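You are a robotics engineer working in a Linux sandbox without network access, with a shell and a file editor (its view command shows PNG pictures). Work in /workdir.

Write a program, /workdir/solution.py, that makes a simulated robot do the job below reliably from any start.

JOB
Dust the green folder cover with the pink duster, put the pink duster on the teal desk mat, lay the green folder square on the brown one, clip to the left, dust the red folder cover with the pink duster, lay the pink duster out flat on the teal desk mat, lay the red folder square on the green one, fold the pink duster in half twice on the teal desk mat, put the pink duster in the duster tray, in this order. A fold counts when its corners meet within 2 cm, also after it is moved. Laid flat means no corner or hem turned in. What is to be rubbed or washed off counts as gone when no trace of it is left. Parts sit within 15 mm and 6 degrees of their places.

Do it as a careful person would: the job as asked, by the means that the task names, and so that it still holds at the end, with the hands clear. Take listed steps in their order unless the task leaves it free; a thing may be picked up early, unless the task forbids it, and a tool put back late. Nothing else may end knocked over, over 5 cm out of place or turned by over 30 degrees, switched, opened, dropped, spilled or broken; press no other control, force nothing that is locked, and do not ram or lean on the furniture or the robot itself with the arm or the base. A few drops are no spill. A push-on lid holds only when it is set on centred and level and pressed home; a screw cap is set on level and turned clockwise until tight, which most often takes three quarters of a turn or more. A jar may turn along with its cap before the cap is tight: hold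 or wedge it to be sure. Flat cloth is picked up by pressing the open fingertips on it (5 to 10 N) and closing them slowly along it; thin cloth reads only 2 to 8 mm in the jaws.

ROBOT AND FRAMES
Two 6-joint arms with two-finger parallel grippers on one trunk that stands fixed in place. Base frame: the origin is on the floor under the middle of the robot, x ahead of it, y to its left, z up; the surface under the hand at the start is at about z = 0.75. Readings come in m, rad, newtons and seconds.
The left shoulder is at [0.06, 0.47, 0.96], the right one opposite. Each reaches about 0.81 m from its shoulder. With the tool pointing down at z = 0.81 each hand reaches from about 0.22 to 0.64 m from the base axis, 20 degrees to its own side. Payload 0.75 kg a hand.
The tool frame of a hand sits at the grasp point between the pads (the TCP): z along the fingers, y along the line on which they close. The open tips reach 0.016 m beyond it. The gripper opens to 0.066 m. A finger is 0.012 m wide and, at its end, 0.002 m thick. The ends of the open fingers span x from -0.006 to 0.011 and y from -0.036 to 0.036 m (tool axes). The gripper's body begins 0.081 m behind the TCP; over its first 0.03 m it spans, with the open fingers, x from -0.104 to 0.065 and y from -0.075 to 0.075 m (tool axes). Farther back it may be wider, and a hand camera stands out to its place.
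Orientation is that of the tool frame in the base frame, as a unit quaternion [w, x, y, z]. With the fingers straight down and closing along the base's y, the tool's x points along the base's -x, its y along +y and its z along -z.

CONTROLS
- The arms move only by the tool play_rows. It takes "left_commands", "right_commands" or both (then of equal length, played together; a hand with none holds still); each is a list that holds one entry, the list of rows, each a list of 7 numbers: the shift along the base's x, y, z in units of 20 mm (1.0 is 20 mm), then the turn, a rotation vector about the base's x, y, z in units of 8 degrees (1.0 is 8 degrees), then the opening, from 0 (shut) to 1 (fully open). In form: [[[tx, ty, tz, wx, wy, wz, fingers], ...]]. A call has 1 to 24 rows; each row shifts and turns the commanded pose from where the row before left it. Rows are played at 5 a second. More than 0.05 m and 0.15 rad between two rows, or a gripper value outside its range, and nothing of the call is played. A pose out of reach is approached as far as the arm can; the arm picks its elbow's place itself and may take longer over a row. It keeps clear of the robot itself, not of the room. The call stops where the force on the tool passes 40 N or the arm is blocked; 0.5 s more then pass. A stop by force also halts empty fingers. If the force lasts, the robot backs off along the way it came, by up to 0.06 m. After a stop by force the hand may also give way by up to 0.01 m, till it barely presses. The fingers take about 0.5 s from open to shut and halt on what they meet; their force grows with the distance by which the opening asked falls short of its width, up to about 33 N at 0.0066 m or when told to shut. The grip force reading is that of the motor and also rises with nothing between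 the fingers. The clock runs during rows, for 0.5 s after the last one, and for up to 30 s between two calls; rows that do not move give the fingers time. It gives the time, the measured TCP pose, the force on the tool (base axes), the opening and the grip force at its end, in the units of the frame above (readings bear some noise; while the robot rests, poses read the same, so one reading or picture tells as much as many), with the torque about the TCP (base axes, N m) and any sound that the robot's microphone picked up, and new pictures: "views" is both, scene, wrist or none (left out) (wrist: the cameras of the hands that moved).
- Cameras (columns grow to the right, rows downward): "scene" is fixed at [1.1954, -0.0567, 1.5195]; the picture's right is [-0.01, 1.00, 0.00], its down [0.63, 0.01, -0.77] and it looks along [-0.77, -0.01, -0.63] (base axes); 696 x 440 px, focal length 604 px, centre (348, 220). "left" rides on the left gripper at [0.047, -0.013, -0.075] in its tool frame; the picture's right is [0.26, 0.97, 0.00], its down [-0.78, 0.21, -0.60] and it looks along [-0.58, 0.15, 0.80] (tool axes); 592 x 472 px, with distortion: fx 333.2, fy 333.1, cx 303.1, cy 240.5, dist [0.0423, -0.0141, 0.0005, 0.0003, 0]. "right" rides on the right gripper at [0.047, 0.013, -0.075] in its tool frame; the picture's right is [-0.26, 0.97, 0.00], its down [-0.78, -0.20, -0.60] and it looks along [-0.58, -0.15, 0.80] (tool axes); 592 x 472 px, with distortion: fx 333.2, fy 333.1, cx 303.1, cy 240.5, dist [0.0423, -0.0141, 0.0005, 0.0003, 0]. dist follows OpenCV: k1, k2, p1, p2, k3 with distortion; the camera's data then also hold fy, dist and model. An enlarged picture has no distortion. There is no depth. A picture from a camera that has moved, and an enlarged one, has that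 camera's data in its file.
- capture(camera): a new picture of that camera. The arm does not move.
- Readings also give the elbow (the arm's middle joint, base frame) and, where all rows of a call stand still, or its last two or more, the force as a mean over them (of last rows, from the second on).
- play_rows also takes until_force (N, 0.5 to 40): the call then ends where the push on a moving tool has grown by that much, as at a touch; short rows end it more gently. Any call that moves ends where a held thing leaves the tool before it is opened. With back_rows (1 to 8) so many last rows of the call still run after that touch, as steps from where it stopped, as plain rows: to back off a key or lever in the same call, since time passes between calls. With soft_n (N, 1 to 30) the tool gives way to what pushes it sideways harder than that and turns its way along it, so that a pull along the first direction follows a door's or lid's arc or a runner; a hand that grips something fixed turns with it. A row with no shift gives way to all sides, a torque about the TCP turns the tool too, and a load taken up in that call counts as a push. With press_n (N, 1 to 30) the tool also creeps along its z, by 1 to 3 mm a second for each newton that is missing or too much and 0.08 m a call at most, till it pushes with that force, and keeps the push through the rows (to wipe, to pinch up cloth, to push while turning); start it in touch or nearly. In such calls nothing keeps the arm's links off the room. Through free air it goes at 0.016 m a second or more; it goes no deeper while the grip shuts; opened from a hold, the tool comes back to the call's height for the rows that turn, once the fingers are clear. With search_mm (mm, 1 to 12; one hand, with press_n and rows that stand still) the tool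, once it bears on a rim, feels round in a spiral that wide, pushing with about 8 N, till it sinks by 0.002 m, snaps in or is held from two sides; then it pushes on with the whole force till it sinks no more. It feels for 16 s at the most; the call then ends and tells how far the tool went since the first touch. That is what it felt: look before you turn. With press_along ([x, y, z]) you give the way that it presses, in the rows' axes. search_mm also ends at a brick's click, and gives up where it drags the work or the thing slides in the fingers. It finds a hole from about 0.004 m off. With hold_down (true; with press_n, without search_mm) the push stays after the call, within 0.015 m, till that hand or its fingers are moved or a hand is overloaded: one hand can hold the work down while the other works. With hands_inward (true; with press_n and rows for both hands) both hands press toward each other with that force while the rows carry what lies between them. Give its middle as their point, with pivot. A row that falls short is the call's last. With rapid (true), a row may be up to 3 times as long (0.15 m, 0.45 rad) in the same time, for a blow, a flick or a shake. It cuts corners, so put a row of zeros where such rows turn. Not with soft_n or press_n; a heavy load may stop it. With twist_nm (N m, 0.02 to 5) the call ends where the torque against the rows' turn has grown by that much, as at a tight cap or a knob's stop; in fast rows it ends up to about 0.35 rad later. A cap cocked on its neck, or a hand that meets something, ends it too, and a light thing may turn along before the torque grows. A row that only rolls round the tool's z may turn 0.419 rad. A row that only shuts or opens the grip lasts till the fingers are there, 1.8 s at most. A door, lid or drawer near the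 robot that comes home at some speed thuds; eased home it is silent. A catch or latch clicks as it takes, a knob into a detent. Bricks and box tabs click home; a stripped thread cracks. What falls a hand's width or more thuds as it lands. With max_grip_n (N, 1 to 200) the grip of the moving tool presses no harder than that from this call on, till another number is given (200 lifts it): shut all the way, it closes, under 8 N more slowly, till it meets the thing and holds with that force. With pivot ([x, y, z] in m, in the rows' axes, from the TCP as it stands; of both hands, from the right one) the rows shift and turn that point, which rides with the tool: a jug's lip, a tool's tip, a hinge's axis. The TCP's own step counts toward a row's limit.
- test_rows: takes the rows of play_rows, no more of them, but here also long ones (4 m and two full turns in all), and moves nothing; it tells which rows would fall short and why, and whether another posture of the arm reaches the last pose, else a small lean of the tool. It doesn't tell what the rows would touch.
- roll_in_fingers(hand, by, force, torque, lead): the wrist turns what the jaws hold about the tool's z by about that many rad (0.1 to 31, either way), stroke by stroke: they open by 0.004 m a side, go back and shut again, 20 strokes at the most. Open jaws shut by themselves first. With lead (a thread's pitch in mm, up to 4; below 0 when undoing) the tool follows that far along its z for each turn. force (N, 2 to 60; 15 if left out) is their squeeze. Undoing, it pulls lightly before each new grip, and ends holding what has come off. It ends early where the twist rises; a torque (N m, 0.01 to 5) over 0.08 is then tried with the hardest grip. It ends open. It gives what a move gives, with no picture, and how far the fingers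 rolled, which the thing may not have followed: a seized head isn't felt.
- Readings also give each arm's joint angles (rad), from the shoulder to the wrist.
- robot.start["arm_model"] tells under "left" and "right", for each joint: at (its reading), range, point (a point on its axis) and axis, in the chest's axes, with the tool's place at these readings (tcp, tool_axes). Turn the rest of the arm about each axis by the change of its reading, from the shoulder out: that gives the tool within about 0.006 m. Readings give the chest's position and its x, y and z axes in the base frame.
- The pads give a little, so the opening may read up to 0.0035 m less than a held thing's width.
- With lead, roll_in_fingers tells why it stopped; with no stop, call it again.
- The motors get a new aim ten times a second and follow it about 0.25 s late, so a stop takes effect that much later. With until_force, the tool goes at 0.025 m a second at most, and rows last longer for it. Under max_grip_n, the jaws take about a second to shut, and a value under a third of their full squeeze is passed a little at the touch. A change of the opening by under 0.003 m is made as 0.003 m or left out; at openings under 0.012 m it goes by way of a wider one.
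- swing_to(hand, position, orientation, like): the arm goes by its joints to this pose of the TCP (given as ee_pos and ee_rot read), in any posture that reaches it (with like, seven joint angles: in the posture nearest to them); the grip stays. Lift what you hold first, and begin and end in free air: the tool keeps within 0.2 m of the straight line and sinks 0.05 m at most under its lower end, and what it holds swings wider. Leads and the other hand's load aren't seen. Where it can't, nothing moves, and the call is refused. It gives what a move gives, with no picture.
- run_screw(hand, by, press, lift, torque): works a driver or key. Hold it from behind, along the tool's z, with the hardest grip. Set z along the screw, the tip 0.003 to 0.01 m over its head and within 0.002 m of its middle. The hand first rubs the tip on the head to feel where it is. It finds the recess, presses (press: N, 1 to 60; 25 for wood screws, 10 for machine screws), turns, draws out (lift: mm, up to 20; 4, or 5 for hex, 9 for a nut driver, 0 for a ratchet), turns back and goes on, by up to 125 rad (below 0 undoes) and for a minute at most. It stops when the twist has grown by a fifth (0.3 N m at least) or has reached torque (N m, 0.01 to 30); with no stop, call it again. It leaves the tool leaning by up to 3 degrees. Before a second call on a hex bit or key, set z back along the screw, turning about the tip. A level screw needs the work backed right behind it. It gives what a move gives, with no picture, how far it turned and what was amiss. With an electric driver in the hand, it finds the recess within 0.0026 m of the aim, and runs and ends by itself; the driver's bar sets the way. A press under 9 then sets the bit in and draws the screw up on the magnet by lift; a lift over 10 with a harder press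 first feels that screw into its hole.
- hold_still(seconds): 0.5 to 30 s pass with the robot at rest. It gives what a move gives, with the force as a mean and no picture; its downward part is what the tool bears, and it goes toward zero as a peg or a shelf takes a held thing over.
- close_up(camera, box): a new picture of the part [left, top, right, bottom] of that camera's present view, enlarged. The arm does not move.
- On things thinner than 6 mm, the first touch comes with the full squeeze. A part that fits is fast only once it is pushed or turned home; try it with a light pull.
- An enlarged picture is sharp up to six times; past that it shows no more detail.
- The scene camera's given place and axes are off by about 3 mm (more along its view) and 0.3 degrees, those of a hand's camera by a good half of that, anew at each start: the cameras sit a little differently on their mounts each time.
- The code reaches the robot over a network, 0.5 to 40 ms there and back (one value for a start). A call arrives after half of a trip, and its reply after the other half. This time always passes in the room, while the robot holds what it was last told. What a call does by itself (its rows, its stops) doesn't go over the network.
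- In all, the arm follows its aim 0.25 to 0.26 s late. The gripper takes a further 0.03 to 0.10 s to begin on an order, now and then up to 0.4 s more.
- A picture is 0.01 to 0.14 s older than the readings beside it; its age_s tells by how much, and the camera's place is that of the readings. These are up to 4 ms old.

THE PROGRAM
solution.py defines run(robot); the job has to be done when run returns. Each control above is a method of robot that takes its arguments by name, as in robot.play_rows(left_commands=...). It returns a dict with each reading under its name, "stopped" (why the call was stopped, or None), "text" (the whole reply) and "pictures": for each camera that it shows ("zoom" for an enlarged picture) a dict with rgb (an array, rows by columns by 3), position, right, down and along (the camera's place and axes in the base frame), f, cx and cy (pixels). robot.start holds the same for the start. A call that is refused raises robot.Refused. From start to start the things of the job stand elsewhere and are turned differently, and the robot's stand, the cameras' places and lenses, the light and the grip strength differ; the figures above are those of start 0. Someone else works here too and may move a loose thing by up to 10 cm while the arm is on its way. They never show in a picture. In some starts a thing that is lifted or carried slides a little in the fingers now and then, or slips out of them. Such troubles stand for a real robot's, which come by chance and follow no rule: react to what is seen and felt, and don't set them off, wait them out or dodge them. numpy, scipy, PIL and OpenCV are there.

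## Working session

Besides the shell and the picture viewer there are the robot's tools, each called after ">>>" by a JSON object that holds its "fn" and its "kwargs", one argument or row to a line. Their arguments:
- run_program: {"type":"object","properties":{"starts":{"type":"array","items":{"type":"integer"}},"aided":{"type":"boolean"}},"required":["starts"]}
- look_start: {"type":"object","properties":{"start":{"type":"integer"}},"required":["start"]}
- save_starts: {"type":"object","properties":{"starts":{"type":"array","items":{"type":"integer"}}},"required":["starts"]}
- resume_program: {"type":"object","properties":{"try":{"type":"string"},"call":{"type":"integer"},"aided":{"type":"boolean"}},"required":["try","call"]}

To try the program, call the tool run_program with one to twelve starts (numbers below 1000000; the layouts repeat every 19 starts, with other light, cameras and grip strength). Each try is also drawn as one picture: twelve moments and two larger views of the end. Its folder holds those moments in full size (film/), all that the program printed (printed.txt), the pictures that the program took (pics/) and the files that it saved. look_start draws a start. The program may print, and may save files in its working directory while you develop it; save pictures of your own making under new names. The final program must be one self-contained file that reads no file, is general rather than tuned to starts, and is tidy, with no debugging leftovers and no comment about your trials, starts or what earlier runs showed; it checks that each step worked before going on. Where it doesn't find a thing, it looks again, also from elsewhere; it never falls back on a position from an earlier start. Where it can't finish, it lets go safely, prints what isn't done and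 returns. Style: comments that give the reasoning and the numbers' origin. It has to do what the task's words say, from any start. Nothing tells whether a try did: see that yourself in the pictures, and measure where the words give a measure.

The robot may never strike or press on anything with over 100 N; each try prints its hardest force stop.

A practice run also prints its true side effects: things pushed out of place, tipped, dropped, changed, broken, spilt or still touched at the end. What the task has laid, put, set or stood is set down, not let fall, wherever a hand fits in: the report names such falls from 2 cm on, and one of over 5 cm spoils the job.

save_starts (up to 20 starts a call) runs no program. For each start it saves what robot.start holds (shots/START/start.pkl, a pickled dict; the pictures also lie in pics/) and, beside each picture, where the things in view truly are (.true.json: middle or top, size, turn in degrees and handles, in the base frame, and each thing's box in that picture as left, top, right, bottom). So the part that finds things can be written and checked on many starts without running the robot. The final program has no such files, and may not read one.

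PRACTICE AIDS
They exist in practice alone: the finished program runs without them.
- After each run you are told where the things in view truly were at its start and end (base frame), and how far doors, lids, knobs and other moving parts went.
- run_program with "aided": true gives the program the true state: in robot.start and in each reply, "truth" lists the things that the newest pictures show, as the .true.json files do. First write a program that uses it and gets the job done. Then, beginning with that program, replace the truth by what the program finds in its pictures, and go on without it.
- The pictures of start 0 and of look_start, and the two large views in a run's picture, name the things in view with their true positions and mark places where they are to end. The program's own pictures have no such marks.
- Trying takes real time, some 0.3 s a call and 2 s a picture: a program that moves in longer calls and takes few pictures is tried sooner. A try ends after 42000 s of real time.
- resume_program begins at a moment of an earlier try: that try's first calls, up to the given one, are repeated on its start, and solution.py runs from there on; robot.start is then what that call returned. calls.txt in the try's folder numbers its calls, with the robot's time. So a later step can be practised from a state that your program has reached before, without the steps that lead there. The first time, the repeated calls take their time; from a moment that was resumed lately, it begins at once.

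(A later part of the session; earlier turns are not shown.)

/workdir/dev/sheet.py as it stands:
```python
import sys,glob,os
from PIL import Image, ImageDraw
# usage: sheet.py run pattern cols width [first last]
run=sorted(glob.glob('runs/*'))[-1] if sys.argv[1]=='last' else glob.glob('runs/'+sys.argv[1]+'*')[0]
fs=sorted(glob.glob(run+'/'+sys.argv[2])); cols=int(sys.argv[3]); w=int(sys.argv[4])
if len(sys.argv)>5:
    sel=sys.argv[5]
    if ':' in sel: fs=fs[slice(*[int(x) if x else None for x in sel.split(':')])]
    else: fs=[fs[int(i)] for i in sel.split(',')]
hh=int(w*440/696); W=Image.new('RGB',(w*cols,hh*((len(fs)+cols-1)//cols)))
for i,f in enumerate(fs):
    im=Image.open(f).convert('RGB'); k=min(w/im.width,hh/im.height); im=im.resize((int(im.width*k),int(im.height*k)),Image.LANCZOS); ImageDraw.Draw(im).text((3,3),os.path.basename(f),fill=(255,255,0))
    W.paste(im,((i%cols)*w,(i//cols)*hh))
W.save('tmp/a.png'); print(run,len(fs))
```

>>> {"fn": "run_program", "kwargs": {
  "starts": [0,1,2,3,4,5,6,10,13,8,7,15],
  "aided": true
}}

```text
start 0: the program ran to its end; ended at 80 s after 51 calls; force stops 0; side effects: duster is still touched; picture: runs/007_start0/film.png
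truly, at the start (base frame, m): pink duster middle [0.499, -0.087, 0.759], its own corners [[0.365, 0.058, 0.758], [0.364, -0.234, 0.757], [0.633, -0.233, 0.757], [0.633, 0.045, 0.757]], 99% lying open; green folder cover middle [0.439, 0.236, 0.812], turned to -0.0 degrees (shut 0.0, open 182.0); teal desk mat top [0.499, -0.087, 0.754], turned -90.0 degrees; green folder middle [0.444, 0.249, 0.806], turned -92.0 degrees; red folder cover middle [0.44, 0.264, 0.798], turned to -0.0 degrees (shut 0.0, open 182.0); red folder middle [0.446, 0.277, 0.792], turned -93.0 degrees; teal desk mat middle [0.499, -0.087, 0.752], turned -90.0 degrees
truly, at the end (base frame, m): pink duster middle [0.481, -0.047, 0.771], its own corners [[0.508, 0.038, 0.77], [0.491, 0.034, 0.773], [0.443, -0.13, 0.756], [0.541, 0.041, 0.757]], 25% lying open; green folder cover middle [0.439, 0.236, 0.812], turned to -0.0 degrees (shut 0.0, open 182.0); teal desk mat top [0.499, -0.087, 0.754], turned -90.0 degrees; green folder middle [0.444, 0.249, 0.806], turned -92.0 degrees; red folder cover middle [0.44, 0.264, 0.798], turned to -0.0 degrees (shut 0.0, open 182.0); red folder middle [0.446, 0.277, 0.792], turned -93.0 degrees; teal desk mat middle [0.499, -0.087, 0.752], turned -90.0 degrees; brown folder middle [0.48, -0.425, 0.771], turned -89.0 degrees; grey folder middle [0.48, -0.425, 0.757], turned -90.0 degrees; brown folder cover middle [0.475, -0.439, 0.777], turned to -0.0 degrees (shut 0.0, open 182.0); grey folder cover middle [0.475, -0.439, 0.763], turned to -0.0 degrees (shut 0.0, open 182.0)
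truly, parts that move: green folder cover turns from 0 (shut) to 182 (open) degrees: -0 at the start, -0 to -0 on the way, -0 at the end; red folder cover turns from 0 (shut) to 182 (open) degrees: -0 at the start, -0 to -0 on the way, -0 at the end; brown folder cover turns from 0 (shut) to 182 (open) degrees: -0 at the start, -0 to -0 on the way, -0 at the end; grey folder cover turns from 0 (shut) to 182 (open) degrees: -0 at the start, -0 to -0 on the way, -0 at the end
pinch3

start 1: the program ran to its end; ended at 11 s after 6 calls; force stops 0; side effects: duster is still touched; picture: runs/007_start1/film.png
truly, at the start (base frame, m): pink duster middle [0.489, -0.089, 0.759], its own corners [[0.357, 0.059, 0.758], [0.351, -0.233, 0.757], [0.62, -0.237, 0.757], [0.625, 0.042, 0.757]], 98% lying open; green folder cover middle [0.44, 0.258, 0.812], turned to -0.0 degrees (shut 0.0, open 182.0); teal desk mat top [0.489, -0.088, 0.754], turned -91.0 degrees; green folder middle [0.444, 0.271, 0.806], turned -86.0 degrees; red folder cover middle [0.439, 0.286, 0.798], turned to -0.0 degrees (shut 0.0, open 182.0); red folder middle [0.443, 0.299, 0.792], turned -87.0 degrees; duster tray middle [0.444, 0.284, 0.767], turned -87.0 degrees; teal desk mat middle [0.489, -0.088, 0.752], turned -91.0 degrees
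truly, at the end (base frame, m): pink duster middle [0.479, -0.095, 0.758], its own corners [[0.361, 0.059, 0.757], [0.359, -0.226, 0.764], [0.592, -0.246, 0.757], [0.623, 0.044, 0.757]], 97% lying open; green folder cover middle [0.44, 0.258, 0.812], turned to -0.0 degrees (shut 0.0, open 182.0); teal desk mat top [0.489, -0.088, 0.754], turned -91.0 degrees; green folder middle [0.444, 0.271, 0.806], turned -86.0 degrees; red folder middle [0.443, 0.299, 0.792], turned -87.0 degrees; teal desk mat middle [0.489, -0.088, 0.752], turned -91.0 degrees; brown folder middle [0.48, -0.425, 0.771], turned -89.0 degrees; grey folder middle [0.48, -0.425, 0.757], turned -90.0 degrees; brown folder cover middle [0.475, -0.439, 0.777], turned to -0.0 degrees (shut 0.0, open 182.0); grey folder cover middle [0.475, -0.439, 0.763], turned to -0.0 degrees (shut 0.0, open 182.0); duster tray middle [0.444, 0.284, 0.767], turned -87.0 degrees
truly, parts that move: green folder cover turns from 0 (shut) to 182 (open) degrees: -0 at the start, -0 to -0 on the way, -0 at the end; red folder cover turns from 0 (shut) to 182 (open) degrees: -0 at the start, -0 to -0 on the way, -0 at the end; brown folder cover turns from 0 (shut) to 182 (open) degrees: -0 at the start, -0 to -0 on the way, -0 at the end; grey folder cover turns from 0 (shut) to 182 (open) degrees: -0 at the start, -0 to -0 on the way, -0 at the end
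pinch0

start 2: the program ran to its end; ended at 89 s after 59 calls; force stops 0; side effects: none; picture: runs/007_start2/film.png
truly, at the start (base frame, m): pink duster middle [0.48, -0.085, 0.759], its own corners [[0.346, 0.06, 0.758], [0.345, -0.232, 0.757], [0.614, -0.231, 0.757], [0.614, 0.047, 0.757]], 98% lying open; green folder cover middle [0.458, 0.258, 0.812], turned to -0.0 degrees (shut 0.0, open 182.0); teal desk mat top [0.48, -0.085, 0.754], turned -90.0 degrees; green folder middle [0.463, 0.272, 0.806], turned -89.0 degrees; red folder cover middle [0.458, 0.286, 0.798], turned to -0.0 degrees (shut 0.0, open 182.0); red folder middle [0.463, 0.3, 0.792], turned -90.0 degrees; teal desk mat middle [0.48, -0.085, 0.752], turned -90.0 degrees; stationery drawer middle [0.414, 0.0, 0.637], slid to 0.0 (shut 0.0, open 0.27); duster tray middle [0.463, 0.284, 0.767], turned -90.0 degrees
truly, at the end (base frame, m): pink duster middle [0.446, 0.167, 0.809], its own corners [[0.477, 0.031, 0.769], [0.433, 0.148, 0.784], [0.517, 0.288, 0.818], [0.499, 0.099, 0.764]], 29% lying open; green folder cover middle [0.458, 0.258, 0.812], turned to -0.0 degrees (shut 0.0, open 182.0); teal desk mat top [0.48, -0.085, 0.754], turned -90.0 degrees; green folder middle [0.463, 0.272, 0.806], turned -89.0 degrees; red folder cover middle [0.458, 0.286, 0.798], turned to -0.0 degrees (shut 0.0, open 182.0); red folder middle [0.463, 0.3, 0.792], turned -90.0 degrees; brown folder cover middle [0.475, -0.439, 0.777], turned to -0.0 degrees (shut 0.0, open 182.0); brown folder middle [0.48, -0.425, 0.771], turned -89.0 degrees; grey folder cover middle [0.475, -0.439, 0.763], turned to -0.0 degrees (shut 0.0, open 182.0); grey folder middle [0.48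, -0.425, 0.757], turned -90.0 degrees; duster tray middle [0.463, 0.284, 0.767], turned -90.0 degrees
truly, parts that move: green folder cover turns from 0 (shut) to 182 (open) degrees: -0 at the start, -0 to -0 on the way, -0 at the end; red folder cover turns from 0 (shut) to 182 (open) degrees: -0 at the start, -0 to -0 on the way, -0 at the end; stationery drawer slides from 0 (shut) to 270 (open) mm: 0 at the start, 0 to 0 on the way, 0 at the end; brown folder cover turns from 0 (shut) to 182 (open) degrees: -0 at the start, -0 to -0 on the way, -0 at the end; grey folder cover turns from 0 (shut) to 182 (open) degrees: -0 at the start, -0 to -0 on the way, -0 at the end
[110, 265]

start 3: the program ran to its end; ended at 11 s after 6 calls; force stops 0; side effects: duster is still touched; picture: runs/007_start3/film.png
truly, at the start (base frame, m): pink duster middle [0.441, -0.138, 0.759], its own corners [[0.302, 0.002, 0.758], [0.312, -0.29, 0.757], [0.581, -0.279, 0.757], [0.57, -0.001, 0.757]], 98% lying open; green folder cover middle [0.432, 0.202, 0.812], turned to -0.0 degrees (shut 0.0, open 182.0); teal desk mat top [0.441, -0.138, 0.754], turned -88.0 degrees; green folder middle [0.436, 0.216, 0.806], turned -85.0 degrees; red folder cover middle [0.43, 0.23, 0.798], turned to -0.0 degrees (shut 0.0, open 182.0); red folder middle [0.434, 0.244, 0.792], turned -86.0 degrees; teal desk mat middle [0.441, -0.138, 0.752], turned -88.0 degrees; index card middle [0.66, 0.27, 0.751], turned -87.0 degrees
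truly, at the end (base frame, m): pink duster middle [0.438, -0.14, 0.759], its own corners [[0.302, 0.0, 0.757], [0.313, -0.28, 0.757], [0.569, -0.282, 0.757], [0.569, 0.0, 0.757]], 96% lying open; green folder cover middle [0.432, 0.202, 0.812], turned to -0.0 degrees (shut 0.0, open 182.0); teal desk mat top [0.441, -0.138, 0.754], turned -88.0 degrees; green folder middle [0.436, 0.216, 0.806], turned -85.0 degrees; red folder cover middle [0.43, 0.23, 0.798], turned to -0.0 degrees (shut 0.0, open 182.0); red folder middle [0.434, 0.244, 0.792], turned -86.0 degrees; teal desk mat middle [0.441, -0.138, 0.752], turned -88.0 degrees; brown folder middle [0.43, -0.475, 0.771], turned -89.0 degrees; grey folder middle [0.43, -0.475, 0.757], turned -90.0 degrees; brown folder cover middle [0.425, -0.489, 0.777], turned to -0.0 degrees (shut 0.0, open 182.0); grey folder cover middle [0.425, -0.489, 0.763], turned to -0.0 degrees (shut 0.0, open 182.0); index card middle [0.66, 0.27, 0.751], turned -87.0 degrees
truly, parts that move: green folder cover turns from 0 (shut) to 182 (open) degrees: -0 at the start, -0 to -0 on the way, -0 at the end; red folder cover turns from 0 (shut) to 182 (open) degrees: -0 at the start, -0 to -0 on the way, -0 at the end; brown folder cover turns from 0 (shut) to 182 (open) degrees: -0 at the start, -0 to -0 on the way, -0 at the end; grey folder cover turns from 0 (shut) to 182 (open) degrees: -0 at the start, -0 to -0 on the way, -0 at the end
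pinch0

start 4: the program ran to its end; ended at 11 s after 6 calls; force stops 0; side effects: duster is still touched; picture: runs/007_start4/film.png
truly, at the start (base frame, m): pink duster middle [0.43, -0.185, 0.759], its own corners [[0.296, -0.04, 0.758], [0.295, -0.332, 0.757], [0.564, -0.331, 0.757], [0.564, -0.053, 0.757]], 98% lying open; green folder cover middle [0.381, 0.138, 0.812], turned to -0.0 degrees (shut 0.0, open 182.0); teal desk mat top [0.43, -0.185, 0.754], turned -90.0 degrees; green folder middle [0.386, 0.151, 0.806], turned -92.0 degrees; red folder cover middle [0.382, 0.166, 0.798], turned to -0.0 degrees (shut 0.0, open 182.0); red folder middle [0.387, 0.179, 0.792], turned -93.0 degrees; teal desk mat middle [0.43, -0.185, 0.752], turned -90.0 degrees; duster tray middle [0.387, 0.164, 0.767], turned -93.0 degrees
truly, at the end (base frame, m): pink duster middle [0.424, -0.187, 0.758], its own corners [[0.293, -0.041, 0.756], [0.296, -0.334, 0.772], [0.548, -0.337, 0.757], [0.559, -0.043, 0.757]], 98% lying open; green folder cover middle [0.381, 0.138, 0.812], turned to -0.0 degrees (shut 0.0, open 182.0); teal desk mat top [0.43, -0.185, 0.754], turned -90.0 degrees; green folder middle [0.386, 0.151, 0.806], turned -92.0 degrees; red folder cover middle [0.382, 0.166, 0.798], turned to -0.0 degrees (shut 0.0, open 182.0); red folder middle [0.387, 0.179, 0.792], turned -93.0 degrees; teal desk mat middle [0.43, -0.185, 0.752], turned -90.0 degrees; duster tray middle [0.387, 0.164, 0.767], turned -93.0 degrees; brown folder middle [0.43, -0.525, 0.771], turned -89.0 degrees; grey folder middle [0.43, -0.525, 0.757], turned -90.0 degrees; brown folder cover middle [0.425, -0.539, 0.777], turned to -0.0 degrees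 (shut 0.0, open 182.0); grey folder cover middle [0.425, -0.539, 0.763], turned to -0.0 degrees (shut 0.0, open 182.0)
truly, parts that move: green folder cover turns from 0 (shut) to 182 (open) degrees: -0 at the start, -0 to -0 on the way, -0 at the end; red folder cover turns from 0 (shut) to 182 (open) degrees: -0 at the start, -0 to -0 on the way, -0 at the end; brown folder cover turns from 0 (shut) to 182 (open) degrees: -0 at the start, -0 to -0 on the way, -0 at the end; grey folder cover turns from 0 (shut) to 182 (open) degrees: -0 at the start, -0 to -0 on the way, -0 at the end
pinch0

start 5: the program ran to its end; ended at 15 s after 6 calls; force stops 0; side effects: duster is still touched; picture: runs/007_start5/film.png
truly, at the start (base frame, m): pink duster middle [0.47, -0.14, 0.759], its own corners [[0.334, 0.003, 0.758], [0.337, -0.288, 0.757], [0.606, -0.283, 0.757], [0.602, -0.005, 0.757]], 99% lying open; green folder cover middle [0.395, 0.174, 0.812], turned to -0.0 degrees (shut 0.0, open 182.0); teal desk mat top [0.47, -0.14, 0.754], turned -89.0 degrees; green folder middle [0.399, 0.188, 0.806], turned -90.0 degrees; red folder cover middle [0.395, 0.202, 0.798], turned to -0.0 degrees (shut 0.0, open 182.0); red folder middle [0.4, 0.216, 0.792], turned -91.0 degrees; teal desk mat middle [0.47, -0.14, 0.752], turned -89.0 degrees; duster tray middle [0.4, 0.2, 0.767], turned -91.0 degrees; stationery drawer middle [0.364, -0.05, 0.637], slid to 0.0 (shut 0.0, open 0.27)
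truly, at the end (base frame, m): pink duster middle [0.461, -0.138, 0.757], its own corners [[0.344, 0.008, 0.758], [0.33, -0.286, 0.757], [0.596, -0.285, 0.757], [0.579, 0.013, 0.758]], 99% lying open; green folder cover middle [0.395, 0.174, 0.812], turned to -0.0 degrees (shut 0.0, open 182.0); teal desk mat top [0.47, -0.14, 0.754], turned -89.0 degrees; green folder middle [0.399, 0.188, 0.806], turned -90.0 degrees; red folder cover middle [0.395, 0.202, 0.798], turned to -0.0 degrees (shut 0.0, open 182.0); red folder middle [0.4, 0.216, 0.792], turned -91.0 degrees; teal desk mat middle [0.47, -0.14, 0.752], turned -89.0 degrees; brown folder middle [0.43, -0.475, 0.771], turned -89.0 degrees; grey folder middle [0.43, -0.475, 0.757], turned -90.0 degrees; duster tray middle [0.4, 0.2, 0.767], turned -91.0 degrees; brown folder cover middle [0.425, -0.489, 0.777], turned to -0.0 degrees (shut 0.0, open 182.0); index card middle [0.66, 0.27, 0.751], turned -87.0 degrees
truly, parts that move: green folder cover turns from 0 (shut) to 182 (open) degrees: -0 at the start, -0 to -0 on the way, -0 at the end; red folder cover turns from 0 (shut) to 182 (open) degrees: -0 at the start, -0 to -0 on the way, -0 at the end; stationery drawer slides from 0 (shut) to 270 (open) mm: 0 at the start, 0 to 0 on the way, 0 at the end; brown folder cover turns from 0 (shut) to 182 (open) degrees: -0 at the start, -0 to -0 on the way, -0 at the end
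pinch0

start 6: the program ran to its end; ended at 81 s after 59 calls; force stops 0; side effects: none; picture: runs/007_start6/film.png
truly, at the start (base frame, m): pink duster middle [0.458, -0.195, 0.759], its own corners [[0.322, -0.052, 0.758], [0.326, -0.343, 0.757], [0.595, -0.338, 0.757], [0.59, -0.06, 0.757]], 99% lying open; green folder cover middle [0.406, 0.157, 0.812], turned to -0.0 degrees (shut 0.0, open 182.0); teal desk mat top [0.458, -0.195, 0.754], turned -89.0 degrees; green folder middle [0.411, 0.171, 0.806], turned -91.0 degrees; red folder cover middle [0.407, 0.185, 0.798], turned to -0.0 degrees (shut 0.0, open 182.0); red folder middle [0.413, 0.199, 0.792], turned -92.0 degrees; duster tray middle [0.412, 0.183, 0.767], turned -92.0 degrees; teal desk mat middle [0.458, -0.195, 0.752], turned -89.0 degrees
truly, at the end (base frame, m): pink duster middle [0.438, 0.09, 0.808], its own corners [[0.469, -0.021, 0.758], [0.397, 0.154, 0.819], [0.47, 0.225, 0.816], [0.495, -0.031, 0.767]], 34% lying open; green folder cover middle [0.406, 0.157, 0.812], turned to -0.0 degrees (shut 0.0, open 182.0); teal desk mat top [0.458, -0.195, 0.754], turned -89.0 degrees; green folder middle [0.411, 0.171, 0.806], turned -91.0 degrees; red folder cover middle [0.407, 0.185, 0.798], turned to -0.0 degrees (shut 0.0, open 182.0); red folder middle [0.413, 0.199, 0.792], turned -92.0 degrees; brown folder middle [0.43, -0.525, 0.771], turned -89.0 degrees; brown folder cover middle [0.425, -0.539, 0.777], turned to -0.0 degrees (shut 0.0, open 182.0); grey folder middle [0.43, -0.525, 0.757], turned -90.0 degrees; grey folder cover middle [0.425, -0.539, 0.763], turned to -0.0 degrees (shut 0.0, open 182.0); teal desk mat middle [0.458, -0.195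, 0.752], turned -89.0 degrees
truly, parts that move: green folder cover turns from 0 (shut) to 182 (open) degrees: -0 at the start, -0 to -0 on the way, -0 at the end; red folder cover turns from 0 (shut) to 182 (open) degrees: -0 at the start, -0 to -0 on the way, -0 at the end; brown folder cover turns from 0 (shut) to 182 (open) degrees: -0 at the start, -0 to -0 on the way, -0 at the end; grey folder cover turns from 0 (shut) to 182 (open) degrees: -0 at the start, -0 to -0 on the way, -0 at the end
[71, 262]

start 10: the program ran to its end; ended at 91 s after 59 calls; force stops 0; side effects: none; picture: runs/007_start10/film.png
truly, at the start (base frame, m): pink duster middle [0.444, -0.244, 0.759], its own corners [[0.304, -0.105, 0.758], [0.316, -0.396, 0.757], [0.585, -0.383, 0.757], [0.572, -0.105, 0.757]], 99% lying open; green folder cover middle [0.381, 0.088, 0.812], turned to -0.0 degrees (shut 0.0, open 182.0); teal desk mat top [0.444, -0.243, 0.754], turned -88.0 degrees; green folder middle [0.385, 0.102, 0.806], turned -89.0 degrees; red folder cover middle [0.381, 0.116, 0.798], turned to -0.0 degrees (shut 0.0, open 182.0); red folder middle [0.385, 0.13, 0.792], turned -90.0 degrees; duster tray middle [0.385, 0.114, 0.767], turned -90.0 degrees; teal desk mat middle [0.444, -0.243, 0.752], turned -88.0 degrees; index card middle [0.66, 0.17, 0.751], turned -87.0 degrees
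truly, at the end (base frame, m): pink duster middle [0.402, 0.007, 0.805], its own corners [[0.437, -0.107, 0.757], [0.28, 0.012, 0.821], [0.455, 0.167, 0.816], [0.465, -0.106, 0.76]], 45% lying open; green folder cover middle [0.381, 0.088, 0.812], turned to -0.0 degrees (shut 0.0, open 182.0); teal desk mat top [0.444, -0.243, 0.754], turned -88.0 degrees; green folder middle [0.385, 0.102, 0.806], turned -89.0 degrees; red folder cover middle [0.381, 0.116, 0.798], turned to -0.0 degrees (shut 0.0, open 182.0); red folder middle [0.386, 0.13, 0.792], turned -90.0 degrees; brown folder middle [0.43, -0.575, 0.771], turned -89.0 degrees; brown folder cover middle [0.425, -0.589, 0.777], turned to -0.0 degrees (shut 0.0, open 182.0); grey folder middle [0.43, -0.575, 0.757], turned -90.0 degrees; grey folder cover middle [0.425, -0.589, 0.763], turned to -0.0 degrees (shut 0.0, open 182.0); teal desk mat middle [0.444, -0.243, 0.752], turned -88.0 degrees; duster tray middle [0.385, 0.114, 0.767], turned -90.0 degrees
truly, parts that move: green folder cover turns from 0 (shut) to 182 (open) degrees: -0 at the start, -0 to -0 on the way, -0 at the end; red folder cover turns from 0 (shut) to 182 (open) degrees: -0 at the start, -0 to -0 on the way, -0 at the end; brown folder cover turns from 0 (shut) to 182 (open) degrees: -0 at the start, -0 to -0 on the way, -0 at the end; grey folder cover turns from 0 (shut) to 182 (open) degrees: -0 at the start, -0 to -0 on the way, -0 at the end
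[104, 281]

start 13: the program ran to its end; ended at 86 s after 59 calls; force stops 0; side effects: none; picture: runs/007_start13/film.png
truly, at the start (base frame, m): pink duster middle [0.555, -0.09, 0.759], its own corners [[0.417, 0.052, 0.758], [0.425, -0.24, 0.757], [0.694, -0.231, 0.757], [0.685, 0.047, 0.757]], 98% lying open; green folder cover middle [0.494, 0.242, 0.812], turned to -0.0 degrees (shut 0.0, open 182.0); teal desk mat top [0.556, -0.089, 0.754], turned -88.0 degrees; green folder middle [0.499, 0.256, 0.806], turned -90.0 degrees; red folder cover middle [0.494, 0.27, 0.798], turned to -0.0 degrees (shut 0.0, open 182.0); red folder middle [0.499, 0.284, 0.792], turned -91.0 degrees; teal desk mat middle [0.556, -0.089, 0.752], turned -88.0 degrees; duster tray middle [0.499, 0.268, 0.767], turned -91.0 degrees; stationery drawer middle [0.464, 0.0, 0.637], slid to 0.0 (shut 0.0, open 0.27)
truly, at the end (base frame, m): pink duster middle [0.483, 0.24, 0.831], its own corners [[0.555, 0.257, 0.817], [0.508, 0.257, 0.816], [0.551, 0.309, 0.832], [0.459, 0.257, 0.815]], 26% lying open; green folder cover middle [0.494, 0.242, 0.812], turned to -0.0 degrees (shut 0.0, open 182.0); teal desk mat top [0.556, -0.089, 0.754], turned -88.0 degrees; green folder middle [0.499, 0.256, 0.806], turned -90.0 degrees; red folder cover middle [0.494, 0.27, 0.798], turned to -0.0 degrees (shut 0.0, open 182.0); red folder middle [0.499, 0.284, 0.792], turned -91.0 degrees; brown folder cover middle [0.525, -0.439, 0.777], turned to -0.0 degrees (shut 0.0, open 182.0); brown folder middle [0.53, -0.426, 0.771], turned -89.0 degrees; grey folder cover middle [0.525, -0.439, 0.763], turned to -0.0 degrees (shut 0.0, open 182.0); grey folder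 middle [0.53, -0.426, 0.757], turned -90.0 degrees; duster tray middle [0.499, 0.268, 0.767], turned -91.0 degrees
truly, parts that move: green folder cover turns from 0 (shut) to 182 (open) degrees: -0 at the start, -0 to -0 on the way, -0 at the end; red folder cover turns from 0 (shut) to 182 (open) degrees: -0 at the start, -0 to -0 on the way, -0 at the end; stationery drawer slides from 0 (shut) to 270 (open) mm: 0 at the start, 0 to 0 on the way, 0 at the end; brown folder cover turns from 0 (shut) to 182 (open) degrees: -0 at the start, -0 to -0 on the way, -0 at the end; grey folder cover turns from 0 (shut) to 182 (open) degrees: -0 at the start, -0 to -0 on the way, -0 at the end
[58, 107]

start 8: the program ran to its end; ended at 10 s after 6 calls; force stops 0; side effects: duster is still touched; picture: runs/007_start8/film.png
truly, at the start (base frame, m): pink duster middle [0.497, -0.086, 0.759], its own corners [[0.362, 0.058, 0.758], [0.363, -0.234, 0.757], [0.633, -0.23, 0.757], [0.63, 0.048, 0.757]], 98% lying open; green folder cover middle [0.435, 0.213, 0.812], turned to -0.0 degrees (shut 0.0, open 182.0); teal desk mat top [0.497, -0.086, 0.754], turned -90.0 degrees; green folder middle [0.439, 0.227, 0.806], turned -86.0 degrees; red folder cover middle [0.434, 0.241, 0.798], turned to -0.0 degrees (shut 0.0, open 182.0); red folder middle [0.438, 0.255, 0.792], turned -87.0 degrees; teal desk mat middle [0.497, -0.086, 0.752], turned -90.0 degrees; duster tray middle [0.438, 0.239, 0.767], turned -87.0 degrees; brown folder middle [0.48, -0.425, 0.771], turned -89.0 degrees; grey folder middle [0.48, -0.425, 0.757], turned -90.0 degrees
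truly, at the end (base frame, m): pink duster middle [0.482, -0.092, 0.758], its own corners [[0.359, 0.057, 0.756], [0.363, -0.231, 0.763], [0.593, -0.244, 0.757], [0.621, 0.051, 0.758]], 95% lying open; green folder cover middle [0.435, 0.213, 0.812], turned to -0.0 degrees (shut 0.0, open 182.0); teal desk mat top [0.497, -0.086, 0.754], turned -90.0 degrees; green folder middle [0.439, 0.227, 0.806], turned -86.0 degrees; red folder cover middle [0.434, 0.241, 0.798], turned to -0.0 degrees (shut 0.0, open 182.0); red folder middle [0.438, 0.255, 0.792], turned -87.0 degrees; teal desk mat middle [0.497, -0.086, 0.752], turned -90.0 degrees; duster tray middle [0.438, 0.239, 0.767], turned -87.0 degrees; brown folder middle [0.48, -0.425, 0.771], turned -89.0 degrees; grey folder middle [0.48, -0.425, 0.757], turned -90.0 degrees; brown folder cover middle [0.475, -0.439, 0.777], turned to -0.0 degrees (shut 0.0, open 182.0); grey folder cover middle [0.475, -0.439, 0.763], turned to -0.0 degrees (shut 0.0, open 182.0); index card middle [0.71, 0.32, 0.751], turned -87.0 degrees
truly, parts that move: green folder cover turns from 0 (shut) to 182 (open) degrees: -0 at the start, -0 to -0 on the way, -0 at the end; red folder cover turns from 0 (shut) to 182 (open) degrees: -0 at the start, -0 to -0 on the way, -0 at the end; brown folder cover turns from 0 (shut) to 182 (open) degrees: -0 at the start, -0 to -0 on the way, -0 at the end; grey folder cover turns from 0 (shut) to 182 (open) degrees: -0 at the start, -0 to -0 on the way, -0 at the end
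pinch0

start 7: the program ran to its end; ended at 11 s after 6 calls; force stops 0; side effects: duster is still touched; picture: runs/007_start7/film.png
truly, at the start (base frame, m): pink duster middle [0.48, -0.085, 0.759], its own corners [[0.346, 0.06, 0.758], [0.345, -0.232, 0.757], [0.614, -0.231, 0.757], [0.614, 0.047, 0.757]], 98% lying open; green folder cover middle [0.454, 0.238, 0.812], turned to -0.0 degrees (shut 0.0, open 182.0); teal desk mat top [0.48, -0.085, 0.754], turned -90.0 degrees; green folder middle [0.458, 0.252, 0.806], turned -89.0 degrees; red folder cover middle [0.454, 0.266, 0.798], turned to -0.0 degrees (shut 0.0, open 182.0); red folder middle [0.458, 0.28, 0.792], turned -90.0 degrees; teal desk mat middle [0.48, -0.085, 0.752], turned -90.0 degrees; duster tray middle [0.458, 0.264, 0.767], turned -90.0 degrees; brown folder middle [0.48, -0.425, 0.771], turned -89.0 degrees; grey folder middle [0.48, -0.425, 0.757], turned -90.0 degrees
truly, at the end (base frame, m): pink duster middle [0.471, -0.085, 0.758], its own corners [[0.353, 0.056, 0.768], [0.341, -0.23, 0.757], [0.606, -0.231, 0.757], [0.588, 0.066, 0.758]], 95% lying open; green folder cover middle [0.454, 0.238, 0.812], turned to -0.0 degrees (shut 0.0, open 182.0); teal desk mat top [0.48, -0.085, 0.754], turned -90.0 degrees; green folder middle [0.458, 0.252, 0.806], turned -89.0 degrees; red folder cover middle [0.454, 0.266, 0.798], turned to -0.0 degrees (shut 0.0, open 182.0); red folder middle [0.458, 0.28, 0.792], turned -90.0 degrees; teal desk mat middle [0.48, -0.085, 0.752], turned -90.0 degrees; brown folder middle [0.48, -0.425, 0.771], turned -89.0 degrees; grey folder middle [0.48, -0.425, 0.757], turned -90.0 degrees; duster tray middle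 [0.458, 0.264, 0.767], turned -90.0 degrees; brown folder cover middle [0.475, -0.439, 0.777], turned to -0.0 degrees (shut 0.0, open 182.0); grey folder cover middle [0.475, -0.439, 0.763], turned to -0.0 degrees (shut 0.0, open 182.0); index card middle [0.71, 0.32, 0.751], turned -87.0 degrees
truly, parts that move: green folder cover turns from 0 (shut) to 182 (open) degrees: -0 at the start, -0 to -0 on the way, -0 at the end; red folder cover turns from 0 (shut) to 182 (open) degrees: -0 at the start, -0 to -0 on the way, -0 at the end; brown folder cover turns from 0 (shut) to 182 (open) degrees: -0 at the start, -0 to -0 on the way, -0 at the end; grey folder cover turns from 0 (shut) to 182 (open) degrees: -0 at the start, -0 to -0 on the way, -0 at the end
pinch0

start 15: the program ran to its end; ended at 75 s after 41 calls; force stops 0; side effects: dust tray tipped; dust tray on the floor; dust red on the floor; dust green on the floor; duster is still touched; picture: runs/007_start15/film.png
truly, at the start (base frame, m): pink duster middle [0.48, -0.135, 0.759], its own corners [[0.346, 0.01, 0.758], [0.345, -0.282, 0.757], [0.614, -0.281, 0.757], [0.614, -0.003, 0.757]], 98% lying open; green folder cover middle [0.435, 0.212, 0.812], turned to -0.0 degrees (shut 0.0, open 182.0); teal desk mat top [0.48, -0.135, 0.754], turned -90.0 degrees; green folder middle [0.439, 0.226, 0.806], turned -88.0 degrees; red folder cover middle [0.434, 0.24, 0.798], turned to -0.0 degrees (shut 0.0, open 182.0); red folder middle [0.438, 0.254, 0.792], turned -89.0 degrees; teal desk mat middle [0.48, -0.135, 0.752], turned -90.0 degrees; duster tray middle [0.439, 0.238, 0.767], turned -89.0 degrees
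truly, at the end (base frame, m): pink duster middle [0.381, -0.17, 0.939], its own corners [[0.371, -0.026, 1.038], [0.36, -0.306, 1.049], [0.391, -0.321, 0.816], [0.396, -0.027, 0.813]], 16% lying open; teal desk mat top [0.48, -0.135, 0.754], turned -90.0 degrees; teal desk mat middle [0.48, -0.135, 0.752], turned -90.0 degrees; brown folder middle [0.48, -0.475, 0.771], turned -89.0 degrees; brown folder cover middle [0.475, -0.489, 0.777], turned to -0.0 degrees (shut 0.0, open 182.0); grey folder middle [0.48, -0.475, 0.757], turned -90.0 degrees; grey folder cover middle [0.475, -0.489, 0.763], turned to -0.0 degrees (shut 0.0, open 182.0); stationery drawer middle [0.414, -0.05, 0.637], slid to 0.0 (shut 0.0, open 0.27)
truly, parts that move: green folder cover turns from 0 (shut) to 182 (open) degrees: -0 at the start, -0 to -0 on the way, -0 at the end; red folder cover turns from 0 (shut) to 182 (open) degrees: -0 at the start, -0 to -0 on the way, -0 at the end; brown folder cover turns from 0 (shut) to 182 (open) degrees: -0 at the start, -0 to -0 on the way, -0 at the end; grey folder cover turns from 0 (shut) to 182 (open) degrees: -0 at the start, -0 to -0 on the way, -0 at the end; stationery drawer slides from 0 (shut) to 270 (open) mm: 0 at the start, 0 to 0 on the way, 0 at the end
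None
```

```bash
cd /workdir; for s in 1 3 4 5 8 7; do echo "-- $s"; tail -n +3 runs/007_start$s/trace.txt | sed -n '3,9p' | cut -c1-130; done
```

```text
-- 1
descend:412 t=8.0 l [364 45 758] e=[0 4 0] ln=2 F=[-7 10 3] w=35.2 g=0 
descend:412 t=8.0 r [358 -216 761] e=[0 -1 3] ln=2 F=[1 0 3] w=34.0 g=0 
pinch:416 t=9.8 l [364 41 756] e=[0 0 -2] ln=1 F=[-6 10 7] w=0.0 g=21 
pinch:416 t=9.8 r [362 -215 758] e=[3 0 0] ln=1 F=[2 0 7] w=3.2 g=26 
pinch:417 t=10.7 l [361 45 758] e=[-3 4 -20] ln=2 F=[3 -3 -3] w=0.0 g=20 
pinch:417 t=10.7 r [356 -219 767] e=[-3 -4 -11] ln=2 F=[6 4 -4] w=3.2 g=26 
## pinch [[361 59 757] [359 -226 764] [592 -246 757] [623 44 757]] 0.97 0.776
-- 3
descend:412 t=7.8 l [328 -13 761] e=[1 2 3] ln=1 F=[-4 10 4] w=39.9 g=0 
descend:412 t=7.8 r [336 -272 761] e=[0 -1 3] ln=2 F=[1 0 3] w=39.0 g=0 
pinch:416 t=10.4 l [326 -18 757] e=[-1 -3 -1] ln=1 F=[-4 8 7] w=0.0 g=26 
pinch:416 t=10.4 r [339 -271 757] e=[2 1 -1] ln=1 F=[1 -1 8] w=7.5 g=28 
pinch:417 t=11.4 l [324 -14 758] e=[-4 1 -20] ln=2 F=[4 -7 -4] w=0.0 g=26 
pinch:417 t=11.4 r [332 -273 766] e=[-4 -2 -12] ln=3 F=[4 2 -5] w=6.6 g=25 
## pinch [[302 0 757] [313 -280 757] [569 -282 757] [569 0 757]] 0.96 0.776
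-- 4
descend:412 t=7.8 l [299 -51 761] e=[-2 4 3] ln=1 F=[-8 16 6] w=28.8 g=0 
descend:412 t=7.8 r [300 -318 762] e=[0 -1 4] ln=1 F=[2 0 3] w=29.1 g=0 
pinch:416 t=9.8 l [303 -52 760] e=[2 3 2] ln=1 F=[-7 17 7] w=0.0 g=24 
pinch:416 t=9.8 r [300 -316 759] e=[0 1 1] ln=1 F=[-1 -1 9] w=5.4 g=31 
pinch:417 t=10.7 l [301 -47 760] e=[0 8 -18] ln=3 F=[5 -8 -3] w=0.0 g=24 
pinch:417 t=10.7 r [295 -319 772] e=[-5 -2 -6] ln=2 F=[2 2 -5] w=2.6 g=31 
## pinch [[293 -41 756] [296 -334 772] [548 -337 757] [559 -43 757]] 0.98 0.773
-- 5
descend:412 t=7.4 l [345 -5 760] e=[-1 4 2] ln=2 F=[-3 7 2] w=46.0 g=0 
descend:412 t=7.4 r [349 -276 761] e=[0 0 3] ln=2 F=[1 0 3] w=44.5 g=0 
pinch:416 t=13.8 l [351 -6 755] e=[4 3 -3] ln=1 F=[-3 9 6] w=4.1 g=33 
pinch:416 t=13.8 r [349 -275 755] e=[0 1 -3] ln=2 F=[-1 -2 6] w=0.0 g=18 
pinch:417 t=14.7 l [346 -1 756] e=[-1 8 -22] ln=2 F=[5 -6 -4] w=4.1 g=33 
pinch:417 t=14.7 r [344 -278 766] e=[-6 -2 -12] ln=3 F=[3 0 -5] w=0.0 g=18 
## pinch [[344 8 758] [330 -286 757] [596 -285 757] [579 13 758]] 0.99 0.772
-- 8
descend:412 t=7.3 l [367 44 758] e=[0 4 0] ln=1 F=[-4 8 3] w=51.0 g=0 
descend:412 t=7.3 r [368 -216 760] e=[0 0 2] ln=2 F=[1 0 4] w=49.9 g=0 
pinch:416 t=9.2 l [370 42 755] e=[2 2 -3] ln=1 F=[-5 8 6] w=0.0 g=25 
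pinch:416 t=9.2 r [372 -214 759] e=[4 2 1] ln=1 F=[1 -1 7] w=3.4 g=32 
pinch:417 t=10.1 l [365 47 756] e=[-2 7 -22] ln=2 F=[3 -3 -5] w=0.0 g=26 
pinch:417 t=10.1 r [364 -218 765] e=[-4 -2 -13] ln=3 F=[4 3 -5] w=3.4 g=33 
## pinch [[359 57 756] [363 -231 763] [593 -244 757] [621 51 758]] 0.95 0.774
-- 7
descend:412 t=7.3 l [357 47 759] e=[-2 5 1] ln=1 F=[-7 12 5] w=44.8 g=0 
descend:412 t=7.3 r [355 -216 760] e=[-2 -2 2] ln=2 F=[-3 -4 3] w=45.1 g=0 
pinch:416 t=9.7 l [359 44 757] e=[0 2 -1] ln=1 F=[-7 11 7] w=3.8 g=33 
pinch:416 t=9.7 r [357 -215 757] e=[-1 0 -1] ln=2 F=[-3 -5 8] w=0.0 g=24 
pinch:417 t=10.6 l [357 47 760] e=[-2 5 -18] ln=2 F=[4 -4 -5] w=3.8 g=33 
pinch:417 t=10.6 r [352 -217 765] e=[-5 -2 -13] ln=3 F=[4 2 -5] w=0.0 g=25 
```

```bash
cd /workdir; for s in 0 2 6 10 13; do echo "-- $s"; grep '^##' runs/007_start$s/trace.txt | grep -v -E 'pinch |hang |land |drag |mid2|pinch1|hang3|laid3' | cut -c4-130; done
```

```text
-- 0
laid [[405 62 757] [400 -237 757] [637 -235 757] [642 63 757]] 0.92 0.774
flat [[386 61 757] [386 -233 757] [637 -235 757] [642 63 757]] 0.98 0.773
over [[503 39 785] [485 -243 792] [525 -250 757] [542 44 758]] 0.45 0.808
down [[507 39 765] [491 -241 774] [525 -250 757] [543 43 757]] 0.46 0.791
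fold1 [[506 38 769] [464 -249 771] [523 -253 757] [543 43 757]] 0.46 0.786
gaps1 [-37, -5, 12] [-59, 4, 14]
pinch2 [[501 35 770] [454 -251 778] [518 -256 757] [540 42 757]] 0.44 0.79
over2 [[508 39 770] [487 36 773] [441 -94 778] [540 41 757]] 0.22 0.823
down2 [[509 39 769] [487 36 771] [442 -93 778] [540 41 757]] 0.22 0.824
fold2 [[508 39 769] [488 34 775] [440 -112 774] [540 41 757]] 0.23 0.813
gaps2 [[14, 38, 0], [-6, 34, 6], [-54, -112, 5], [46, 40, -12]] 184
pinch3 [[508 38 770] [491 34 773] [443 -130 756] [541 41 757]] 0.25 0.808
-- 2
laid [[392 63 762] [392 -231 762] [600 -232 757] [606 65 758]] 0.84 0.776
flat [[364 59 757] [382 -231 758] [599 -232 757] [604 65 758]] 0.88 0.78
over [[461 28 791] [420 -253 799] [463 -261 757] [495 30 758]] 0.4 0.819
down [[460 33 768] [427 -257 780] [463 -261 757] [495 30 757]] 0.39 0.8
fold1 [[469 21 789] [418 -267 773] [449 -265 757] [494 29 759]] 0.43 0.789
gaps1 [-25, -8, 30] [-31, -2, 16]
pinch2 [[500 2 768] [460 -291 760] [447 -269 757] [488 22 759]] 0.48 0.797
over2 [[499 1 763] [429 -85 799] [417 -105 792] [488 21 759]] 0.26 0.817
down2 [[500 1 764] [439 -78 804] [431 -108 794] [488 21 759]] 0.26 0.81
fold2 [[494 -5 762] [559 -22 757] [554 -66 761] [487 21 760]] 0.33 0.796
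gaps2 [[-29, 13, 2], [36, -4, -3], [31, -48, 1], [-36, 39, 0]] 110
pinch3 [[497 -8 762] [560 -26 757] [560 -79 758] [488 20 759]] 0.33 0.793
end [[477 31 769] [433 148 784] [517 288 818] [499 99 764]] 0.29 0.852
gaps3 [[-5, -110, -15], [-49, 7, 0], [35, 146, 34], [17, -42, -20]] 265
-- 6
laid [[352 -47 768] [352 -339 756] [587 -370 757] [583 -74 757]] 0.92 0.774
flat [[351 -50 757] [333 -340 757] [587 -369 757] [583 -74 757]] 0.95 0.774
over [[482 -83 769] [475 -357 787] [506 -365 757] [520 -70 757]] 0.46 0.8
down [[482 -83 768] [478 -357 765] [506 -365 757] [520 -70 757]] 0.46 0.789
fold1 [[479 -74 769] [433 -364 769] [506 -365 757] [518 -70 757]] 0.46 0.783
gaps1 [-39, -4, 12] [-73, 1, 12]
pinch2 [[470 -80 769] [428 -369 787] [499 -371 757] [515 -73 757]] 0.44 0.791
over2 [[475 -77 772] [458 -93 782] [507 -117 826] [515 -74 757]] 0.23 0.826
down2 [[475 -77 769] [457 -91 770] [510 -109 813] [515 -74 757]] 0.23 0.813
fold2 [[471 -79 769] [454 -96 774] [519 -119 790] [515 -74 757]] 0.24 0.8
gaps2 [[-19, 13, -4], [-36, -4, 1], [29, -27, 17], [25, 18, -16]] 71
pinch3 [[467 -82 770] [452 -102 768] [521 -114 788] [514 -75 757]] 0.23 0.797
end [[469 -21 758] [397 154 819] [470 225 816] [495 -31 767]] 0.34 0.848
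gaps3 [[11, -103, -32], [-61, 72, 29], [12, 143, 26], [37, -113, -23]] 262
-- 10
laid [[344 -97 759] [338 -385 758] [574 -388 757] [572 -98 757]] 0.88 0.773
flat [[327 -100 758] [336 -386 757] [574 -388 757] [572 -98 757]] 0.9 0.774
over [[454 -134 777] [438 -412 808] [479 -412 758] [492 -120 758]] 0.46 0.808
down [[452 -132 761] [439 -415 782] [480 -412 757] [492 -120 758]] 0.46 0.782
fold1 [[440 -126 770] [406 -417 773] [480 -412 757] [490 -118 758]] 0.46 0.783
gaps1 [-50, -8, 12] [-74, -5, 16]
pinch2 [[433 -137 769] [402 -421 794] [467 -419 758] [486 -125 758]] 0.42 0.794
over2 [[433 -128 771] [397 -166 766] [478 -178 787] [487 -127 758]] 0.21 0.816
down2 [[431 -128 772] [398 -165 760] [477 -178 785] [487 -127 758]] 0.21 0.816
fold2 [[428 -131 772] [396 -178 768] [476 -180 785] [486 -127 758]] 0.23 0.812
gaps2 [[-19, 23, 1], [-50, -24, -3], [29, -26, 14], [39, 27, -13]] 104
pinch3 [[425 -133 772] [398 -185 764] [464 -173 799] [486 -128 758]] 0.22 0.814
end [[437 -107 757] [280 12 821] [455 167 816] [465 -106 760]] 0.45 0.843
gaps3 [[28, -98, -31], [-129, 20, 32], [46, 176, 27], [56, -98, -28]] 281
-- 13
laid [[457 51 760] [457 -233 765] [661 -224 757] [683 50 757]] 0.81 0.784
flat [[441 56 758] [437 -225 757] [662 -224 757] [683 50 757]] 0.86 0.783
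over [[560 48 779] [555 -233 784] [599 -240 757] [603 52 759]] 0.46 0.799
down [[562 47 761] [558 -236 765] [599 -240 757] [603 52 757]] 0.47 0.786
fold1 [[607 56 774] [618 -238 767] [599 -240 757] [599 53 759]] 0.51 0.774
gaps1 [8, 3, 15] [19, 2, 10]
pinch2 [[615 41 766] [595 -251 777] [579 -243 766] [601 50 760]] 0.48 0.78
over2 [[615 40 764] [587 -16 820] [575 -8 804] [602 49 759]] 0.23 0.824
down2 [[616 39 762] [586 -15 809] [575 -6 792] [602 49 757]] 0.23 0.814
fold2 [[614 36 760] [606 93 757] [585 64 771] [601 49 757]] 0.29 0.802
gaps2 [[13, -24, -1], [5, 32, -4], [-16, 4, 10], [0, -11, -4]] 58
pinch3 [[612 33 760] [594 86 757] [570 48 778] [601 48 757]] 0.26 0.797
end [[555 257 817] [508 257 816] [551 309 832] [459 257 815]] 0.26 0.858
gaps3 [[37, -13, -3], [-10, -13, -4], [33, 39, 12], [-59, -13, -5]] 107
```

```bash
cd /workdir; python dev/sheet.py 007_start0 'pics/*zoom.png' 4 440 0:16
```

```text
runs/007_start0 16
```

View /workdir/tmp/a.png

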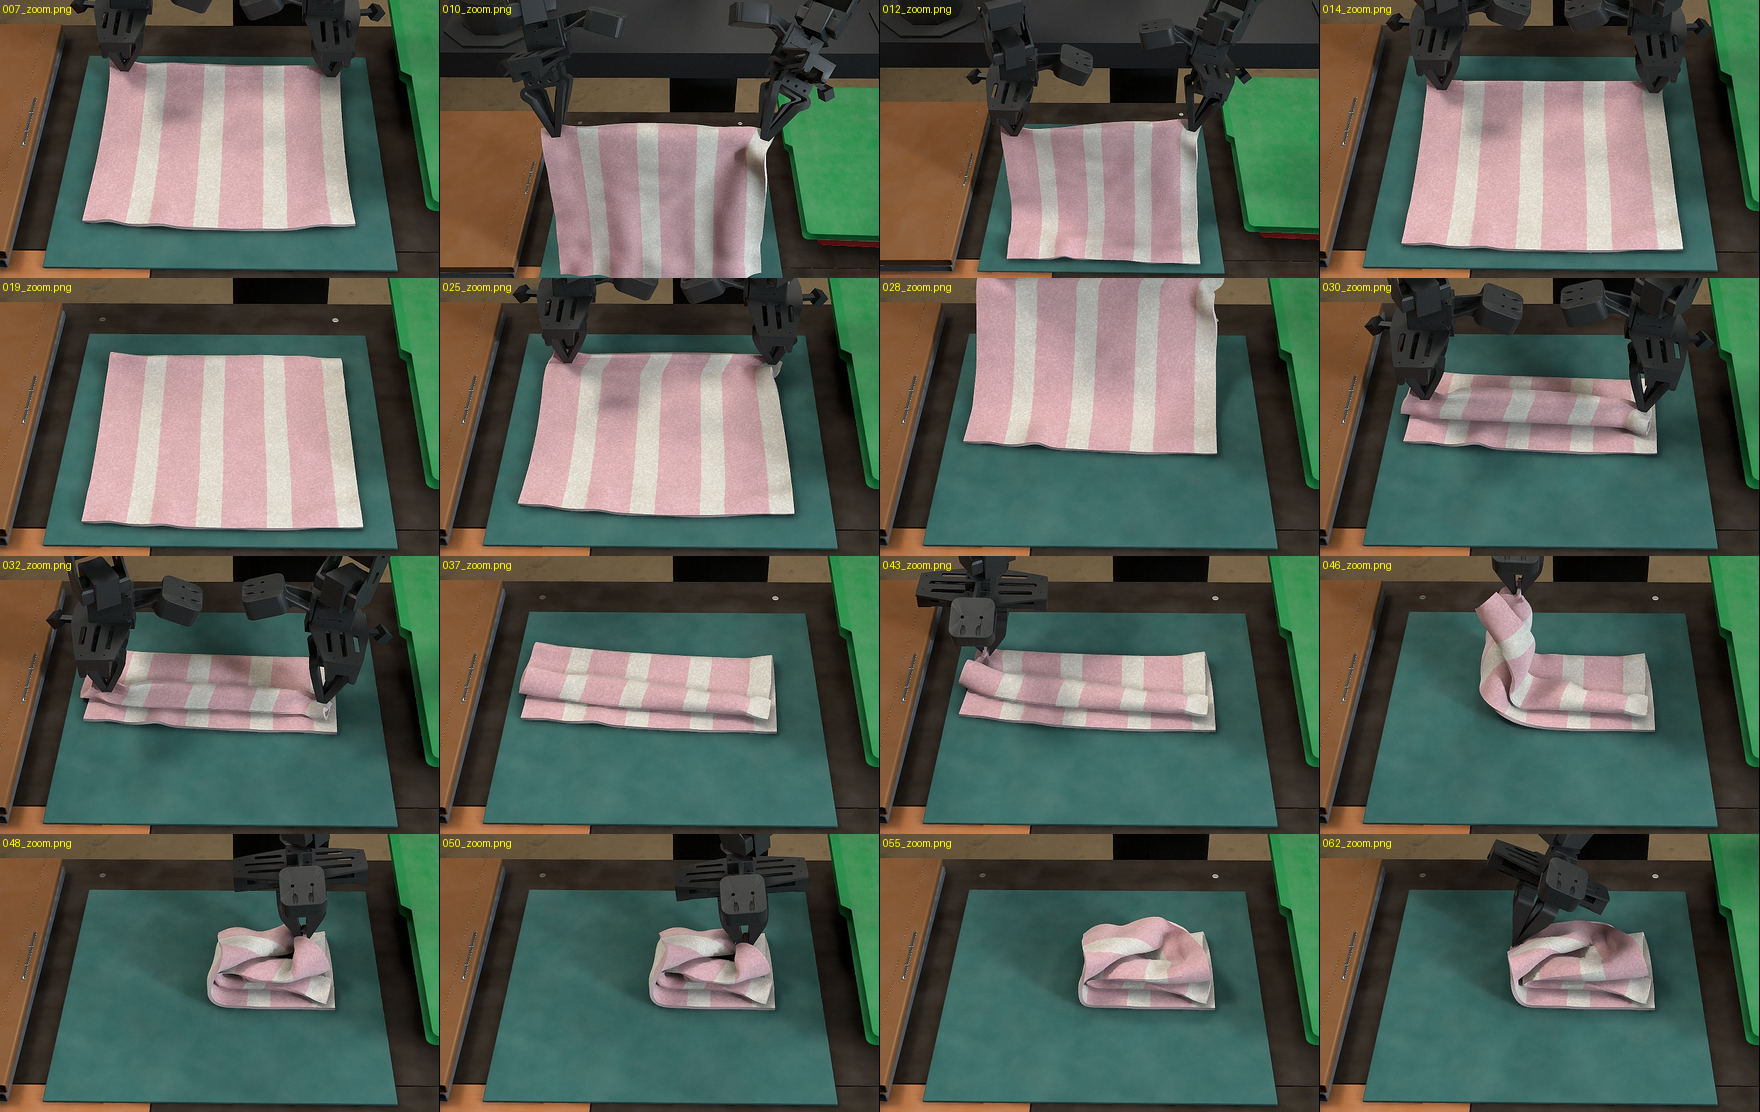

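```bash
cd /workdir; ls runs/007_start0/pics | grep -v json | tr '\n' ' '; python - <<'EOF'
import cv2,glob,numpy as np
ims=[]
for s,sel in [(0,slice(2,12)),(13,slice(2,12)),(1,slice(2,6)),(7,slice(2,6))]:
    fs=sorted(f for f in glob.glob(f'runs/007_start{s}/pics/*.png') if 'left' in f or 'right' in f)[2:]
    for f in fs[sel]:
        im=cv2.imread(f)[120:420,150:450].copy(); cv2.putText(im,f'{s} '+f.split('/')[-1][:-4],(3,15),0,.5,(0,255,255)); ims.append(im)
while len(ims)%6: ims.append(np.zeros_like(ims[0]))
cv2.imwrite('tmp/a.png',np.vstack([np.hstack(ims[i:i+6]) for i in range(0,len(ims),6)]))
EOF
```

```text
000_left.png 000_right.png 000_scene.png 002_left.png 002_right.png 004_left.png 004_right.png 006_left.png 006_right.png 007_zoom.png 010_zoom.png 012_zoom.png 014_zoom.png 019_zoom.png 020_left.png 020_right.png 022_left.png 022_right.png 024_left.png 024_right.png 025_zoom.png 028_zoom.png 030_zoom.png 031_left.png 031_right.png 032_zoom.png 037_zoom.png 038_right.png 040_right.png 042_right.png 043_zoom.png 046_zoom.png 048_zoom.png 049_right.png 050_zoom.png 055_zoom.png 056_left.png 058_left.png 061_left.png 062_zoom.png 
```

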